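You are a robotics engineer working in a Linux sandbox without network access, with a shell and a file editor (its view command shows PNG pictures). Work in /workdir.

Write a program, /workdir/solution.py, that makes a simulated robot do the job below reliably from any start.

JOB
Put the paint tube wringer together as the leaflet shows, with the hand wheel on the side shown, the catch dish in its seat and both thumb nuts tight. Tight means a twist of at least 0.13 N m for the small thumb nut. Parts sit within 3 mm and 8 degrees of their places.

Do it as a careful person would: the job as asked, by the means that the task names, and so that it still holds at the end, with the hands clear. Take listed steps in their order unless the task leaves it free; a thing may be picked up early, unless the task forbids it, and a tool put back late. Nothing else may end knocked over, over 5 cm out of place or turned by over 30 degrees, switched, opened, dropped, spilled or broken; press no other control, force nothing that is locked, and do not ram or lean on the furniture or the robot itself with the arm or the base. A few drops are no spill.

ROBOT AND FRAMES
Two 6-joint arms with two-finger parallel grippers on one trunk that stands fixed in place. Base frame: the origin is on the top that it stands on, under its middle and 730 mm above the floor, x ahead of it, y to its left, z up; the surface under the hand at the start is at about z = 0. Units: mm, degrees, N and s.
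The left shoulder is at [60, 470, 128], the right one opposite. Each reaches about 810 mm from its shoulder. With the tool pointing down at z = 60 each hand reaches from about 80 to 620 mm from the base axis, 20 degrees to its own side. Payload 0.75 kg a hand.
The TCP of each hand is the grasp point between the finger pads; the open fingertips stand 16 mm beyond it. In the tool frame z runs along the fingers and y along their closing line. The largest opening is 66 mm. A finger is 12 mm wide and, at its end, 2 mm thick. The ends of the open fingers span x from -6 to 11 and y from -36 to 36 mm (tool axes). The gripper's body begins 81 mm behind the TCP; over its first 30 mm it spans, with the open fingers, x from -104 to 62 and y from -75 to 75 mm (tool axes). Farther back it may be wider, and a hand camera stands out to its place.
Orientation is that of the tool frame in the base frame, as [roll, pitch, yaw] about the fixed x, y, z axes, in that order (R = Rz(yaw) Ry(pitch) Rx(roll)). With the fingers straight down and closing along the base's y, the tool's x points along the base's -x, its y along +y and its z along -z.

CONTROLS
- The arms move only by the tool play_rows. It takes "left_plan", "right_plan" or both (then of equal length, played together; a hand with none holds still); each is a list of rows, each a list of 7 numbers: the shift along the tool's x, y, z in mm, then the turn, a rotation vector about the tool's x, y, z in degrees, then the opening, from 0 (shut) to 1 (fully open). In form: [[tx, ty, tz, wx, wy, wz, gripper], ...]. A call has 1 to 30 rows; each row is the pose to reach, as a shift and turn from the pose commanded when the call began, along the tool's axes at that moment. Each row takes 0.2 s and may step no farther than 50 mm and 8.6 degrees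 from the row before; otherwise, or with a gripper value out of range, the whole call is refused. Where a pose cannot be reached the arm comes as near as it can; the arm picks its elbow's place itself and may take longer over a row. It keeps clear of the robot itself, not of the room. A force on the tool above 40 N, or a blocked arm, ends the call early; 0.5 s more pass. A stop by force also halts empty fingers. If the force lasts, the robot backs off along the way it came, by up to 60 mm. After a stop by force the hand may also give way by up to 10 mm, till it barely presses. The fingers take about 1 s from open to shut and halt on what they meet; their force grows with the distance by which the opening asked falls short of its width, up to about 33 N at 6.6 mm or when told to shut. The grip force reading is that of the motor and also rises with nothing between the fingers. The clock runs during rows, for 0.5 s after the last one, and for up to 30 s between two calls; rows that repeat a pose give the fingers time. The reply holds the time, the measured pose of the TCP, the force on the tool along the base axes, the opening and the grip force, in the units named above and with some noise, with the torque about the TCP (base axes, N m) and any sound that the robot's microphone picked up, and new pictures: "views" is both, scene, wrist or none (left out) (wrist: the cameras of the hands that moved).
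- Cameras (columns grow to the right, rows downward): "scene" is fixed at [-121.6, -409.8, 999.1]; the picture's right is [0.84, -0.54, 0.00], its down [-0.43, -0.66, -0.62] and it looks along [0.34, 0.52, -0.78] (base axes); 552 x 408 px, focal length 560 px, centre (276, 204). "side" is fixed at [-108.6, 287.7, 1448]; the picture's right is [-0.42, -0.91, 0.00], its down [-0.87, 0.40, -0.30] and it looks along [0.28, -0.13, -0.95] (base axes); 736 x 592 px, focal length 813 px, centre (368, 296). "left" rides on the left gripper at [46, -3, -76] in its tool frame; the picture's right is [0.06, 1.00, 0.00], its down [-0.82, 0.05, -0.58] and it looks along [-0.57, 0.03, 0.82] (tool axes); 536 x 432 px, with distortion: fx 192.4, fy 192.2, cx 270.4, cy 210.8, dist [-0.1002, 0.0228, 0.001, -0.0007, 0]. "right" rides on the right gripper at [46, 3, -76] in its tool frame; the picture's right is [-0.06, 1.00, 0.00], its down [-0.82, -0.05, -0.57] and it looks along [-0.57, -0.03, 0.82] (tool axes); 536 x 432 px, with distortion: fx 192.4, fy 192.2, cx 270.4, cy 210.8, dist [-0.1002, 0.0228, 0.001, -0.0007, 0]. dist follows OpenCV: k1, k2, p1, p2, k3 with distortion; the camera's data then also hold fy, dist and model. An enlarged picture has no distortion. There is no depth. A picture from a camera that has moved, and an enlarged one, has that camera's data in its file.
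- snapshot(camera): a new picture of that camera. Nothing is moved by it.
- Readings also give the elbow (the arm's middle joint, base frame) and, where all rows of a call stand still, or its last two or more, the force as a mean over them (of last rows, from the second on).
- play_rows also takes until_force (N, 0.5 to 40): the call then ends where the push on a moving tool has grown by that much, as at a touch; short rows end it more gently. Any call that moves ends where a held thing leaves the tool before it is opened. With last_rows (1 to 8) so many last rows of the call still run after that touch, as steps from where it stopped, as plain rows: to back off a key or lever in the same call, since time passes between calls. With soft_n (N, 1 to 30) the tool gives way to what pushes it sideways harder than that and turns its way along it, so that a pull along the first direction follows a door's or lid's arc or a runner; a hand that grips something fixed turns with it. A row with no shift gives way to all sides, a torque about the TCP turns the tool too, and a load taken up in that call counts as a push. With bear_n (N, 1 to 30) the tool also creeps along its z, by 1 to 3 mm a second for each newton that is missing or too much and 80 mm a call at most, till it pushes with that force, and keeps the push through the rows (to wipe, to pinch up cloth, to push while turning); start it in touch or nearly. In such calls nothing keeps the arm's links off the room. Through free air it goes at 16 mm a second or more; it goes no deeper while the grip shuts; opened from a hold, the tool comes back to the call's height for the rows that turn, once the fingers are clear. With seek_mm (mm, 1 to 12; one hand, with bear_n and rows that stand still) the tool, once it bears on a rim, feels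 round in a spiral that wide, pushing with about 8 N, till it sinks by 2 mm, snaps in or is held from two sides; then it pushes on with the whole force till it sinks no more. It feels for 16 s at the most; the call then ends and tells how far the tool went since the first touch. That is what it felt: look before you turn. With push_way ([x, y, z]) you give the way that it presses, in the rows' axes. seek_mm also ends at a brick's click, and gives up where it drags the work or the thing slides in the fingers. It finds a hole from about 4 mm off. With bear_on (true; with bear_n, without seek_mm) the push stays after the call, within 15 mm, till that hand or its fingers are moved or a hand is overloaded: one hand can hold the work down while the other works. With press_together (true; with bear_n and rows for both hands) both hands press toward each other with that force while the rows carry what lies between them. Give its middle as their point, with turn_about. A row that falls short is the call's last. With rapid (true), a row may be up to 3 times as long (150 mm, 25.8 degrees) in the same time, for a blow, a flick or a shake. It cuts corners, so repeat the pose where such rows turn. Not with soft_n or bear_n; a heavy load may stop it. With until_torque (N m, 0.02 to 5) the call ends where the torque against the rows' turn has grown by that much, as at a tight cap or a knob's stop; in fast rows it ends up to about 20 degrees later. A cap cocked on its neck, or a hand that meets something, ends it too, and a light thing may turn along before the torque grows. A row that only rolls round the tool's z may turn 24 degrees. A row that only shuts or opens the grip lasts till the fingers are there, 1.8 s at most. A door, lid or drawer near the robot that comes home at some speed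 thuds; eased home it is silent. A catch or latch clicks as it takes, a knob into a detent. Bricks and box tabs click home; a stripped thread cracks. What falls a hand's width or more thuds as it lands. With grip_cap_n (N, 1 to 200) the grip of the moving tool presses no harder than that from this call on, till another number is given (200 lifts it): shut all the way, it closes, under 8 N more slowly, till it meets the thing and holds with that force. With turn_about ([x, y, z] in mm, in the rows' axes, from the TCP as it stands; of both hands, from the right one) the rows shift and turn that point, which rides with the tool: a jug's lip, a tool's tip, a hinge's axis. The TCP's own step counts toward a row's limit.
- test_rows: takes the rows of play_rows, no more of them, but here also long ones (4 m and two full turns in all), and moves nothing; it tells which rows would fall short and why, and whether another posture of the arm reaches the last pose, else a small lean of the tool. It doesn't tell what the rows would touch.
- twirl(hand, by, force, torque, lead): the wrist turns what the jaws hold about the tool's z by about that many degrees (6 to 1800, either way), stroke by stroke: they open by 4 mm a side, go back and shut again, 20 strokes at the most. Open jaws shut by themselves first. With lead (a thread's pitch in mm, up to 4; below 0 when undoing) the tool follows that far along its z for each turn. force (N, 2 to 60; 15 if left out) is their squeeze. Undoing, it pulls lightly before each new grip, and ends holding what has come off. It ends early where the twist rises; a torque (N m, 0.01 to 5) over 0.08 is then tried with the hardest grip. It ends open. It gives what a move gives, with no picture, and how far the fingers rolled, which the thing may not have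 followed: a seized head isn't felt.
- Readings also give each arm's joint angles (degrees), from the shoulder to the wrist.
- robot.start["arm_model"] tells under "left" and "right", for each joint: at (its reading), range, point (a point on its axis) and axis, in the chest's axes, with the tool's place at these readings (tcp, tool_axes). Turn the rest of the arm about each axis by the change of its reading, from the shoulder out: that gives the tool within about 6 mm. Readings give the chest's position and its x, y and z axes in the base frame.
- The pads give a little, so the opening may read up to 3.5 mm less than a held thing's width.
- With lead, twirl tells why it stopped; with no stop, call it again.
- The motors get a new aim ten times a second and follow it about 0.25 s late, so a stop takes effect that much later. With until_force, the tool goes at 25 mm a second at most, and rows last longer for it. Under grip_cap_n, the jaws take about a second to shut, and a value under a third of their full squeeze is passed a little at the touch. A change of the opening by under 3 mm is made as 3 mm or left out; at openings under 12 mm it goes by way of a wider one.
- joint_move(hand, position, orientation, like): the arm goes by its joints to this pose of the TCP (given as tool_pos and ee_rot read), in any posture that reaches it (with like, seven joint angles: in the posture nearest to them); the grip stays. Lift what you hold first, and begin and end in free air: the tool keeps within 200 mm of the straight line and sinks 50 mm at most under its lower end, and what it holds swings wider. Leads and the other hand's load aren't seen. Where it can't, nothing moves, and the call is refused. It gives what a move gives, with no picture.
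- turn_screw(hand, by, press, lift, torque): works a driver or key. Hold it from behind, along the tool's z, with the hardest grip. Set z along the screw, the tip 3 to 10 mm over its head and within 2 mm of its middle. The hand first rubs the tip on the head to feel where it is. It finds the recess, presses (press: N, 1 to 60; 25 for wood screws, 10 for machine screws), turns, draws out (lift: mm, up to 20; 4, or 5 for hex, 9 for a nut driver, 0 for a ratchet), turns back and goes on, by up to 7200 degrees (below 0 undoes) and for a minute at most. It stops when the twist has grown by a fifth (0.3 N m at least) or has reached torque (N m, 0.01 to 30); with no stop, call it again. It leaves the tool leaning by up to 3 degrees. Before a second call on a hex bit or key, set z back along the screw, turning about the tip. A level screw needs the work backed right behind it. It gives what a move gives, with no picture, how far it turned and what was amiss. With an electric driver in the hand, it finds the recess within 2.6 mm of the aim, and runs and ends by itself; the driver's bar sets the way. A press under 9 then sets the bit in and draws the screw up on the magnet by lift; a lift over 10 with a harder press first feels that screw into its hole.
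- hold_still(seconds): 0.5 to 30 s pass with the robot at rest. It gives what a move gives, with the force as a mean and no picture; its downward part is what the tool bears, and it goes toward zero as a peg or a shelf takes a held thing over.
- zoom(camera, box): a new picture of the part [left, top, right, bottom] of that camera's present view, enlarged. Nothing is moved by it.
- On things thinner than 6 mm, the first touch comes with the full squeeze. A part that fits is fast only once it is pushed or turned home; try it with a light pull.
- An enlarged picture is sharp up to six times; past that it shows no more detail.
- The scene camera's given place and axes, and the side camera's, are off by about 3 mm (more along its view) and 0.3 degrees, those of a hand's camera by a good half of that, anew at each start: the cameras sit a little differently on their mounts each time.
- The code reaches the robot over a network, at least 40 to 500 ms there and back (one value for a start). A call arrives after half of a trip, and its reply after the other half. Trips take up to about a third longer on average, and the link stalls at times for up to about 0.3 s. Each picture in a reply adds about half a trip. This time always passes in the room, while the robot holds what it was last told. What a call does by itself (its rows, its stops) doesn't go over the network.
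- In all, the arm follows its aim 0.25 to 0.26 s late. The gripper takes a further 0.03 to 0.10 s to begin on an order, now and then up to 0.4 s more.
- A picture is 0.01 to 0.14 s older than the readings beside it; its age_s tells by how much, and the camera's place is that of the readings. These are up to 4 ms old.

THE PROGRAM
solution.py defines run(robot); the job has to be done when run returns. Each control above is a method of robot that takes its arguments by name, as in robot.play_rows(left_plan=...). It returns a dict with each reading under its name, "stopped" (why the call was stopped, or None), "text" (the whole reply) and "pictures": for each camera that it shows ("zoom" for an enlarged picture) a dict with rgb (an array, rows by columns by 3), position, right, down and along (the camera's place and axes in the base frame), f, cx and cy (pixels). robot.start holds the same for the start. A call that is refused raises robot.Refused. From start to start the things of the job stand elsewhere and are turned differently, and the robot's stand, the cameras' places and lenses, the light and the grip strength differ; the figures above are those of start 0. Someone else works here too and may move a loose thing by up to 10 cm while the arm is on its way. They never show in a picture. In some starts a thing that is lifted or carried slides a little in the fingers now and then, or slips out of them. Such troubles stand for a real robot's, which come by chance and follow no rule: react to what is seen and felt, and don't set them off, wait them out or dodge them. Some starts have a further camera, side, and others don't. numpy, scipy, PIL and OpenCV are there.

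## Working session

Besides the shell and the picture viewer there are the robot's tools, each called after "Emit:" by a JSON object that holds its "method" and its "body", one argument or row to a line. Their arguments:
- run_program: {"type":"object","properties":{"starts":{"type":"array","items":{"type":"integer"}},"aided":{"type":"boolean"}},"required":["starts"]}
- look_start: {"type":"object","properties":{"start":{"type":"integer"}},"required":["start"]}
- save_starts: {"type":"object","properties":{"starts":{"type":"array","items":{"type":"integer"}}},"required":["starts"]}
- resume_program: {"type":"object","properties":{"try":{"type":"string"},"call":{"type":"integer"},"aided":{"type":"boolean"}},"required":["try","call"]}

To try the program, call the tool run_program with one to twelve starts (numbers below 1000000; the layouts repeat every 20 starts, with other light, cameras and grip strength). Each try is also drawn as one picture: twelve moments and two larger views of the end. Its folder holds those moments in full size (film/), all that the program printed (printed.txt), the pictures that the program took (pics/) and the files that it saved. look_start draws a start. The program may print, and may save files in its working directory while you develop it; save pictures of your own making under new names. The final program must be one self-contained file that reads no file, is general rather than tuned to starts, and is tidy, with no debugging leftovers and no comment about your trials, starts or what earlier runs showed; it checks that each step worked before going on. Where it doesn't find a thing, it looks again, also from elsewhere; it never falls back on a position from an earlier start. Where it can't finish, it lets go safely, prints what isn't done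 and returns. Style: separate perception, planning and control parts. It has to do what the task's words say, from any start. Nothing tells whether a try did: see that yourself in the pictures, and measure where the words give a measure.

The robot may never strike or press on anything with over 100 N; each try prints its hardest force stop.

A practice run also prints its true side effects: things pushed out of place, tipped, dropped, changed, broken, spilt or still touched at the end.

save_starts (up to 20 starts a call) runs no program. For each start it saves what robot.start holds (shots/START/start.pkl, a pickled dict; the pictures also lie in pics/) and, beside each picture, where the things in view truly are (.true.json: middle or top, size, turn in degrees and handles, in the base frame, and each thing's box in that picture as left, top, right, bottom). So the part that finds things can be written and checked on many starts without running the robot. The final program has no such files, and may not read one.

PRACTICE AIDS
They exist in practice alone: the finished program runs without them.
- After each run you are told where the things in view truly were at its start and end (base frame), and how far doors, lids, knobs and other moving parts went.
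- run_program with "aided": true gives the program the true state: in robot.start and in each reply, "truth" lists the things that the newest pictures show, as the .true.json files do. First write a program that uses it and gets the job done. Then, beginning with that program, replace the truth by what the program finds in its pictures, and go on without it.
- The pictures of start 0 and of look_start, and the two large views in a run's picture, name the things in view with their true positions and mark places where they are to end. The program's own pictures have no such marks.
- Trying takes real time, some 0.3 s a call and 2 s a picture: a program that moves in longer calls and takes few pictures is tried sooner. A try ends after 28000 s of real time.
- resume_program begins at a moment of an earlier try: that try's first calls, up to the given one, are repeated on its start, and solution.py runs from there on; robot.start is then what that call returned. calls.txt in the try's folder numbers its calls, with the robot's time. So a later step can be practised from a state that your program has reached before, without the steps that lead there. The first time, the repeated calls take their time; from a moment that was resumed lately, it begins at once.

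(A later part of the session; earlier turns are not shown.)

```bash
cd /workdir && ls && wc -l src/*.py
```

```text
b.sh
cal.pkl
dev.py
ed.py
exp
fing.pkl
log.txt
mont.py
pic.py
pics
plot.py
runs
shots
solution.py
src
start0
summ.py
t1.py
t10.py
t11.py
t12.py
t13.py
t14.py
t15.py
t16.py
t2.py
t20.py
t21.py
t22.py
t23.py
t24.py
t25.py
t26.py
t27.py
t28.py
t29.py
t3.py
t30.py
t31.py
t4.py
t5.py
t6.py
t7.py
t8.py
t9.py
truth.pkl
v
    16 src/00_head.py
   100 src/10_geom.py
   152 src/20_shape.py
   269 src/25_models.py
   198 src/30_view.py
    46 src/40_eyes.py
   213 src/45_find.py
   127 src/50_kin.py
   159 src/55_arm.py
   307 src/60_plan.py
   239 src/70_scout.py
   289 src/80_job.py
  2115 total
```

```bash
cd /workdir && cat src/00_head.py src/10_geom.py src/20_shape.py src/25_models.py
```

```text
"""Assembles the paint tube wringer with two light arms, guided by their cameras.

The file has five parts: geometry, models of the things, perception, control and planning.
Lengths are in mm. Poses are 4 x 4 matrices in the base frame unless their name says otherwise.
"""
import contextlib
import functools
import itertools

import cv2
import numpy as np
from scipy import ndimage
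from scipy.optimize import least_squares
from scipy.spatial import ConvexHull
from scipy.spatial.transform import Rotation


# ======================================================================================
# Geometry
# ======================================================================================

X, Y, Z = np.eye(3)


def unit(v):
    v = np.asarray(v, float)
    return v / np.maximum(np.linalg.norm(v, axis=-1, keepdims=True), 1e-12)


def length(v):
    return float(np.linalg.norm(v))


def wrap(degrees, period=360.0):
    return (degrees + period / 2) % period - period / 2


def heading(v):
    return float(np.degrees(np.arctan2(v[1], v[0])))


def flat(v):
    return np.array([v[0], v[1], 0.0])


def grid(*ranges):
    return np.stack(np.meshgrid(*ranges, indexing="ij"), axis=-1).reshape(-1, len(ranges))


def angle_between(a, b):
    return float(np.degrees(np.arccos(np.clip(unit(a) @ unit(b), -1, 1))))


def exp_rot(w):
    return cv2.Rodrigues(np.array(w, float))[0]


def log_rot(rot):
    return Rotation.from_matrix(rot).as_rotvec()


def turn(axis, degrees):
    return exp_rot(unit(axis) * np.radians(degrees))


def swing(a, b):
    """The smallest rotation that takes direction a to direction b."""
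    axis = np.cross(a, b)
    return turn(axis if length(axis) > 1e-9 else np.cross(a, (0.3, 0.5, 0.7)), angle_between(a, b))


def pose(rot=None, at=(0, 0, 0)):
    out = np.eye(4)
    if rot is not None:
        out[:3, :3] = rot
    out[:3, 3] = at
    return out


def inverse(p):
    return pose(p[:3, :3].T, -p[:3, :3].T @ p[:3, 3])


def carry(p, points):
    return np.asarray(points, float) @ p[:3, :3].T + p[:3, 3]


def shifted(p, by):
    return pose(p[:3, :3], p[:3, 3] + by)


def turned(p, rot, about=None):
    """Pose p after a rotation about a point, by default its own origin."""
    about = p[:3, 3] if about is None else about
    return pose(rot @ p[:3, :3], about + rot @ (p[:3, 3] - about))


def nudged(p, twist):
    return pose(exp_rot(twist[3:]) @ p[:3, :3], p[:3, 3] + twist[:3])


def twist_between(a, b):
    """Shift and rotation vector (radians) that take pose a to pose b."""
    return np.r_[b[:3, 3] - a[:3, 3], log_rot(b[:3, :3] @ a[:3, :3].T)]


def gap(a, b):
    """Distance and angle (degrees) between two poses."""
    twist = twist_between(a, b)
    return length(twist[:3]), float(np.degrees(length(twist[3:])))


def spread(mm, degrees):
    """Standard deviations of a twist."""
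    return np.r_[np.ones(3) * mm, np.ones(3) * np.radians(degrees)]


# ======================================================================================
# Models of the things
# ======================================================================================

class Shape:
    """A rigid body made of convex solids, with sample points on the edges that a camera sees."""

    def __init__(self, spacing=2.0):
        self.spacing = spacing
        self.corners = []                 # per solid: its corner points
        self.planes = []                  # per solid: outward planes, n . x + d <= 0 inside
        self.paints = []                  # per solid: the name of its colour
        self.rods = []                    # round solids, whose outline depends on the view
        self.samples = np.zeros((0, 9))   # point, tangent and outward direction

    def solid(self, corners, paint=None):
        corners = np.asarray(corners, float)
        self.corners.append(corners)
        self.planes.append(np.unique(ConvexHull(corners).equations.round(6), axis=0))
        self.paints.append(paint)

    def _fractions(self, size):
        count = max(1, int(round(size / self.spacing + 0.13)))
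        return ((np.arange(count) + 0.5) / count)[:, None]

    def _add(self, points, tangents, outward):
        rows = np.hstack(np.broadcast_arrays(points, unit(tangents), unit(outward)))
        self.samples = np.vstack([self.samples, rows])

    def line(self, a, b, outward):
        a, b = np.asarray(a, float), np.asarray(b, float)
        self._add(a + self._fractions(length(b - a)) * (b - a), b - a, outward)

    def prism(self, outline, sweep, paint, edges=True):
        """A convex outline swept along a vector."""
        outline, sweep = np.asarray(outline, float), np.asarray(sweep, float)
        self.solid(np.vstack([outline, outline + sweep]), paint)
        following = np.roll(outline, -1, axis=0)
        sides = unit(np.cross(following - outline, sweep))
        sides *= np.sign(np.sum(sides * (outline - outline.mean(0)), axis=1))[:, None]
        for i in range(len(outline) if edges else 0):
            self.line(outline[i], following[i], sides[i] - unit(sweep))
            self.line(outline[i] + sweep, following[i] + sweep, sides[i] + unit(sweep))
            self.line(outline[i], outline[i] + sweep, sides[i] + sides[i - 1])

    def box(self, xs, ys, zs, paint=None, edges=True):
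        outline = [(xs[i], ys[j], zs[0]) for i, j in ((0, 0), (1, 0), (1, 1), (0, 1))]
        self.prism(outline, (zs[1] - zs[0]) * Z, paint, edges)

    @staticmethod
    def _spokes(axis, fractions):
        first = unit(np.cross(axis, Y if abs(axis[1]) < 0.9 else X))
        return np.cos(2 * np.pi * fractions) * first + np.sin(2 * np.pi * fractions) * np.cross(axis, first)

    def circle(self, centre, facing, radius, hollow=False):
        spokes = self._spokes(facing, self._fractions(max(2 * np.pi * radius, 16 * self.spacing)))
        self._add(centre + radius * spokes, np.cross(facing, spokes), facing + (-spokes if hollow else spokes))

    def rod(self, a, b, radius, paint, bevels=(0.0, 0.0)):
        """A cylinder from a to b. A bevel of None leaves the edge of that end out."""
        a, b = np.asarray(a, float), np.asarray(b, float)
        axis = unit(b - a)
        spokes = self._spokes(axis, np.arange(16)[:, None] / 16)
        rings, ends = [], []
        for end, facing, bevel in ((a, -axis, bevels[0]), (b, axis, bevels[1])):
            ends.append(end - (bevel or 0) * facing)
            rings.append(ends[-1] + radius * spokes)
            if bevel:
                rings.append(end + (radius - bevel) * spokes)
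            if bevel is not None:
                self.circle(end, facing, radius - bevel)
        self.solid(np.vstack(rings), paint)
        self.rods.append((ends[0] + self._fractions(length(b - a)) * (ends[1] - ends[0]), axis, radius))

    def weld(self):
        """Drops the edge samples that lie where two solids join."""
        points, tangents, outward = np.hsplit(self.samples, 3)
        across = np.cross(tangents, outward)
        buried = [self.contains(points + 0.05 * outward + side * 0.2 * across) for side in (-1, 1)]
        seam = (buried[0] | buried[1]) & ~self.contains(points + 0.1 * outward)
        self.samples = self.samples[~seam & ~(buried[0] & buried[1])]

    def include(self, other, where, edges):
        """Adds another shape at a pose, with or without its edges."""
        for corners, paint in zip(other.corners, other.paints):
            self.solid(carry(where, corners), paint)
        if edges:
            points, tangents, outward = np.hsplit(other.samples, 3)
            self._add(carry(where, points), tangents @ where[:3, :3].T, outward @ where[:3, :3].T)
            self.rods += [(carry(where, middles), where[:3, :3] @ axis, radius) for middles, axis, radius in other.rods]

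    def finish(self):
        self.hull = np.vstack(self.corners)
        self.hull = self.hull[ConvexHull(self.hull).vertices]
        self.middle = (self.hull.min(0) + self.hull.max(0)) / 2
        self.radius = float(np.linalg.norm(self.hull - self.middle, axis=1).max())
        self.balls = [(c.mean(0), np.linalg.norm(c - c.mean(0), axis=1).max()) for c in self.corners]
        return self

    def filling(self):
        """Points all through the body, a few mm apart."""
        sides = zip(self.hull.min(0), self.hull.max(0))
        points = grid(*[np.linspace(low, high, 2 * int((high - low) / 14) + 3) for low, high in sides])
        return np.vstack([points[self.clearance(points) < 1], self.hull])

    def painted(self, paint):
        """Points inside the solids of one colour."""
        return np.vstack([corners.mean(0) + share * (corners - corners.mean(0)) for share in (0.5, 0.8)
                          for corners, own in zip(self.corners, self.paints) if own == paint])

    def clearance(self, points):
        """For each point, about its distance from the body; negative inside."""
        return np.min([(points @ p[:, :3].T + p[:, 3]).max(1) for p in self.planes], axis=0)

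    def contains(self, points):
        return self.clearance(points) < 0

    def hides(self, points, eye):
        """Which points lie behind the body as seen from the eye, all in the body's frame."""
        hidden = np.zeros(len(points), bool)
        rays = points - eye
        ways = unit(rays)
        for planes, (centre, radius) in zip(self.planes, self.balls):
            near = (centre - eye) @ (centre - eye) - (ways @ (centre - eye)) ** 2 < radius ** 2
            near = np.flatnonzero(near & ~hidden)
            if len(near):
                height = planes[:, :3] @ eye + planes[:, 3]
                slope = rays[near] @ planes[:, :3].T
                slope[np.abs(slope) < 1e-9] = 1e-9
                meet = -height / slope
                enter = np.where(slope < 0, meet, 0).max(1)
                leave = np.where(slope > 0, meet, 1).min(1)
                hidden[near] = np.maximum(enter, 0) < np.minimum(leave, 1)
        return hidden

    def edges(self, eye):
        """All edge samples for an eye in the body's frame, hidden ones included."""
        rows = [self.samples]
        for middles, axis, radius in self.rods:
            offset = eye - middles[0] - ((eye - middles[0]) @ axis) * axis
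            lean = min(radius / max(length(offset), 1e-6), 1.0)
            for side in (-1, 1):
                normal = lean * unit(offset) + side * np.sqrt(1 - lean ** 2) * np.cross(axis, unit(offset))
                rows.append(np.hstack(np.broadcast_arrays(middles + radius * normal, axis, normal)))
        return np.vstack(rows)

    def seen_edges(self, eye):
        rows = self.edges(eye)
        return rows[~self.hides(rows[:, :3] + 0.12 * rows[:, 6:], eye)]


# The frame's origin lies on the board between the posts. The rollers run along its y and the
# dish lies towards its -x. The origins of the rollers are their middles, those of the other
# parts the middles of their undersides.
BOARD_TOP = 12.0
POST_TOP, STUD_TOP, BRIDGE_TOP = 68.0, 88.1, 76.0
STUDS = ((16, 45), (-16, -45))
SEAT = np.array([-57.1, 0, 11.8])
FINGERTIP = 16.0
SHEET_UP = turn(Y, 30) @ Z


def frame_shape():
    shape = Shape(3.0)
    shape.box((-87.7, 35.9), (-52.7, 52.7), (2, SEAT[2]), "green")
    post = ((4.6, SEAT[2]), (23.9, SEAT[2]), (23.9, 65.8), (22.1, POST_TOP), (6.5, POST_TOP), (4.6, 64.9))
    for x, y in STUDS:
        shape.box((-4.6, 4.6), (y - 5.9, y + 5.9), (SEAT[2], 19.9), "green")
        for side in (-1, 1):
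            shape.prism([(side * across, y - 5.9, z) for across, z in post], 11.8 * Y, "green")
        shape.rod((x, y, POST_TOP), (x, y, STUD_TOP), 2.95, "steel", (0, 1.0))
    shape.weld()
    shape.circle(SEAT, Z, 25.15, hollow=True)
    return shape.finish()


def roller_shape(with_wheel):
    shape = Shape(2.0)
    shape.rod(-38 * Y, 38 * Y, 9.75, "steel", (1.55, 1.55))
    shape.rod(38 * Y, 53 * Y, 4, "steel", (None, 0.3))
    if with_wheel:
        shape.rod(-38 * Y, -56.2 * Y, 4, "steel", (None, None))
        shape.rod(-56.2 * Y, -71 * Y, 15.5, "red", (2.0, 2.0))
    else:
        shape.rod(-38 * Y, -53 * Y, 4, "steel", (None, 0.3))
    return shape.finish()


def block_shape():
    shape = Shape(1.2)
    web = ((2.2, 0), (4.1, 1.8), (4.1, 19.4), (-4.1, 19.4), (-4.1, 1.8), (-2.2, 0))
    flange = ((8.0, 7.2), (10.7, 7.2), (10.7, 19.4), (6.65, 19.4), (6.65, 9.2))
    shape.prism([(x, -6.65, z) for x, z in web], 13.3 * Y, "brass")
    for side in (-1, 1):
        shape.prism([(-10, side * y, z) for y, z in flange], 20 * X, "brass")
    shape.weld()
    return shape.finish()


def bridge_shape():
    shape = Shape(2.0)
    shape.box((-24, 24), (-55, 55), (0, 8), "steel")
    for x, y in STUDS:
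        shape.circle(np.array([x, y, 8.0]), Z, 3.75, hollow=True)
        shape.circle(np.array([x, y, 0.0]), -Z, 3.75, hollow=True)
    return shape.finish()


def nut_shape():
    shape = Shape(1.2)
    shape.rod(4 * Z, 14 * Z, 12.8, "brass", (0, 0.3))
    shape.rod(0 * Z, 4 * Z, 5.7, "brass", (0, None))
    shape.circle(14 * Z, Z, 3.35, hollow=True)
    shape.circle(0 * Z, -Z, 3.35, hollow=True)
    return shape.finish()


def dish_shape():
    shape = Shape(2.0)
    shape.rod(0 * Z, 18 * Z, 24, "white", (1.8, 0.2))
    shape.circle(18 * Z, Z, 20.7, hollow=True)
    return shape.finish()


def board_shape():
    shape = Shape(3.0)
    shape.box((-160, 120), (-430, 430), (-BOARD_TOP, 0))
    return shape.finish()


def core_shape():
    """What lies safely within and under the board, so that no part can reach into it."""
    shape = Shape()
    shape.box((-157, 117), (-427, 427), (-60, -4), edges=False)
    return shape.finish()


def rests_shape():
    """The wooden rests that are fixed on the board."""
    shape = Shape()
    for x, y in itertools.product((25, -65), (160, 250)):
        shape.box((x - 8, x + 8), (y - 4, y + 4), (0, 20), edges=False)
    for x in (22, 8, -53, -67):
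        shape.box((x - 3, x + 3), (328, 342), (0, 7), edges=False)
    for y in (-165, -225):
        shape.box((5, 45), (y - 6, y + 6), (0, 10), edges=False)
    return shape.finish()


def leaflet_shape():
    """The leaning sheet with its prop and its printed grid; the origin is the middle of its foot."""
    shape = Shape(8.0)
    shape.prism([-210 * Y, 305 * SHEET_UP - 210 * Y, 193 * X - 210 * Y], 420 * Y, None, edges=False)
    facing = np.cross(SHEET_UP, Y)
    for up in (10, 100, 190, 280):
        shape.line(up * SHEET_UP - 200 * Y, up * SHEET_UP + 200 * Y, facing)
    for y, low in ((200, 10), (100, 100), (0, 10), (-100, 100), (-200, 190)):
        shape.line(low * SHEET_UP + y * Y, 280 * SHEET_UP + y * Y, facing)
    return shape.finish()


def stand_shape():
    """The robot's own pole and the feet of its arms."""
    shape = Shape()
    shape.rod(0 * Z, 900 * Z, 55, None)
    for side in (-1, 1):
        foot = np.array([60, side * 470, 0])
        shape.rod(foot, foot + 22 * Z, 110, None)
        shape.rod(foot, foot + 170 * Z, 72, None)
    return shape.finish()


# A finger's cross sections: tool z, least and greatest x, inner face and outer face from the jaw.
FINGER = ((16, -2.5, 9.5, 0, 3), (0, -8, 13, 1.2, 11), (-25, -18, 21, 4, 21), (-48, -26, 33, 6, 26), (-81, -26, 33, 6, 28))


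def finger_screens(opening):
    """The two fingers, a little larger than they are, as things that hide others."""
    shape = Shape()
    for side, pair in itertools.product((-1, 1), zip(FINGER, FINGER[1:])):
        shape.solid([(x, side * (opening / 2 + y), z) for z, x0, x1, y0, y1 in pair
                     for x in (x0, x1) for y in (y0 - 0.7, y1 + 2)])
    return shape.finish()


def finger_outlines(opening):
    """The edges of the fingertips that the hand's own camera sees."""
    shape = Shape(0.8)
    for side in (-1, 1):
        near, far = (np.array([x, side * (opening / 2 - 0.15), 15.0]) for x in (8.4, -1.0))
        outer = near + side * 3.96 * Y
        shape.line(0.9 * near + 0.1 * far, 0.1 * near + 0.9 * far, Z)
        for corner, way in ((far, (-0.384, side * 0.11, -1)), (outer, (0.19, side * 0.467, -1))):
            shape.line(corner + 2 * np.array(way), corner + 20 * np.array(way), Z)
    shape.box((-1, 1), (-1, 1), (39, 41), edges=False)
    return shape.finish()


@functools.lru_cache(maxsize=64)
def hand_points(opening):
    """Points on the fingertips, on the rest of the fingers and on the gripper's body."""
    fingers = []
    for z in (16, 12, 8, 3, -3, -10, -18, -28, -38, -48, -62):
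        x0, x1, y0, y1 = (np.interp(-z, -np.array(FINGER)[:, 0], column) for column in np.array(FINGER).T[1:])
        ys = opening / 2 + np.linspace(y0, y1, 2 if z > 5 else 3)
        fingers.append(grid(np.linspace(min(x0, -6), max(x1, 11), 5), np.r_[ys, -ys], [z]))
    fingers = np.vstack(fingers)
    body = np.vstack([grid(np.linspace(-35, 35, 5), np.linspace(-75, 75, 9), [-81, -125]),
                      grid(np.linspace(-110, -50, 4), [-28, 0, 28], [-81, -135]),
                      grid([45, 64], [-24, 0, 24], [-72, -125]),
                      grid([-35, 0, 35], [-35, 0, 35], [-170, -225])])
    return fingers[fingers[:, 2] > -5], fingers[fingers[:, 2] <= -5], body


class Grasp:
    """Where the tool stands in a part's frame when it holds it."""

    def __init__(self, tool, width, cost):
        self.tool, self.width, self.cost = tool, width, cost


def grasps_round(closing, width, spots, depths, pad_x=2.5, most=180):
    """Grasps that close along one axis of a part, from all sides of that axis.

    A spot is a point between the pads with its cost, a depth how far the fingertips pass it.
    """
    grasps = []
    for pitch, sign, (spot, cost) in itertools.product(np.arange(-172.5, 181, 7.5), (-1, 1), spots):
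        approach = turn(closing, pitch) @ -Z
        rot = np.column_stack([np.cross(sign * closing, approach), sign * closing, approach])
        for rank, depth in enumerate(depths if abs(pitch) <= most else ()):
            tool = pose(rot, spot - rot @ (pad_x, 0, FINGERTIP - depth))
            grasps.append(Grasp(tool, width, cost + 6 * rank))
    return grasps


class Kind:
    """A kind of part: its shape, the turns that leave it the same, how it can lie and be held."""

    def __init__(self, name, shape, grasps, ups, axis=None, flip=None):
        self.name, self.shape, self.grasps, self.axis = name, shape, grasps, axis
        self.tools = np.array([grasp.tool for grasp in grasps])
        self.rests = [turn(X, 180) if up[2] < -0.5 else swing(up, Z) for up in ups]
        self.flips = [pose()] + ([] if flip is None else [pose(turn(flip, 180))])
        spins = [pose()] if axis is None else [pose(turn(axis, a)) for a in np.arange(0, 360, 10)]
        self.twins = np.array([spin @ other for spin in spins for other in self.flips])

    def levelled(self, where):
        """The same pose with a lying roller's z turned upward."""
        if self.axis is not Y:
            return where
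        along = where[:3, 1]
        across = unit(np.cross(along, Z))
        return pose(np.column_stack([across, along, np.cross(across, along)]), where[:3, 3])

    def nearest_twin(self, where, other):
        """Of the poses that look like where, the one nearest to the other pose."""
        twins = [where @ flip for flip in self.flips]
        if self.axis is not None:
            axis = other[:3, :3] @ self.axis
            twins = [pose(swing(axis, twin[:3, :3] @ self.axis) @ other[:3, :3], twin[:3, 3]) for twin in twins]
        return min(twins, key=lambda twin: gap(twin, other)[1])

    def miss(self, where, other):
        """Distance of the middles and angle between two poses of this part."""
        twin = self.nearest_twin(where, other)
        return length(self.middle(twin) - self.middle(other)), gap(twin, other)[1]

    def middle(self, where):
        return carry(where, self.shape.middle)

    def centred(self, rot, middle):
        return pose(rot, middle - rot @ self.shape.middle)

    def height(self, rot):
        """How high the middle stands over level ground."""
        return -((self.shape.hull - self.shape.middle) @ rot[2]).min()

    def leans(self):
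        """The other ways up, some 20 degrees apart, that the part has when it leans on something."""
        ups, apart = [rest[2] for rest in self.rests], np.radians(28 - self.shape.radius / 8)
        for bearing, slope in grid(range(0, 360, 6), range(0, 180, 3)):
            up = turn(Z, bearing + 90) @ turn(Y, slope) @ Z
            if np.max(self.twins[:, :3, :3] @ up @ np.transpose(ups)) < np.cos(apart):
                ups.append(up)
        return [swing(up, Z) for up in ups[len(self.rests):]]

    def attitudes(self, rests, step_mm):
        """These ways up, each turned about the vertical in steps that move the rim by about step_mm."""
        found = []
        for rest in rests:
            round_, even = (self.miss(pose(turn(Z, a) @ rest), pose(rest))[1] < 1 for a in (90, 180))
            period = 180 if even else 360
            count = 1 if round_ else int(np.ceil(np.radians(period) * self.shape.radius / step_mm))
            found += [turn(Z, period * i / count) @ rest for i in range(count)]
        return found


def roller_grasps(balance):
    spots = [((balance + y) * Y, abs(y)) for y in (0, 10, -10, 20, -20)]
    return grasps_round(X, 20.0, spots, (7.0, 5.0, 3.0), most=38)


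FRAME, BOARD, CORE, RESTS = frame_shape(), board_shape(), core_shape(), rests_shape()
LEAFLET, STAND = leaflet_shape(), stand_shape()
WHEEL_ROLLER = Kind("hand wheel roller", roller_shape(True), roller_grasps(-3), [turn(X, 3.5) @ Z], axis=Y)
PLAIN_ROLLER = Kind("plain roller", roller_shape(False), roller_grasps(0), [Z], axis=Y, flip=Z)
BLOCK = Kind("bearing block", block_shape(),
             grasps_round(Y, 21.4, [(14.5 * Z, 0)], (4.5,)) + grasps_round(Y, 21.4, [(9.5 * Z, 40)], (3.5,))
             + grasps_round(X, 20.0, [(13.3 * Z + y * Y, 25) for y in (-8.7, 8.7)], (4.0,)),
             [Z, X, Y, -Z, turn(Y, 44) @ Z, turn(X, 61) @ Z], flip=Z)
BRIDGE = Kind("bridge bar", bridge_shape(),
              grasps_round(X, 48.0, [(4 * Z + y * Y, 3 * abs(y)) for y in (0, 14, -14)], (6.0, 2.0), most=46), [Z], flip=Z)
NUT = Kind("thumb nut", nut_shape(),
           grasps_round(X, 25.8, [(9 * Z, 0)], (6.0, 3.5), pad_x=0.5) + grasps_round(X, 25.8, [(7.5 * Z, 60)], (3.0,), pad_x=6.5),
           [Z, X, -Z], axis=Z)
DISH = Kind("catch dish", dish_shape(), grasps_round(X, 48.0, [(12 * Z, 0)], (4.5, 2.5)), [Z, -Z], axis=Z)
KINDS = (WHEEL_ROLLER, PLAIN_ROLLER, BLOCK, BRIDGE, NUT, DISH)
```

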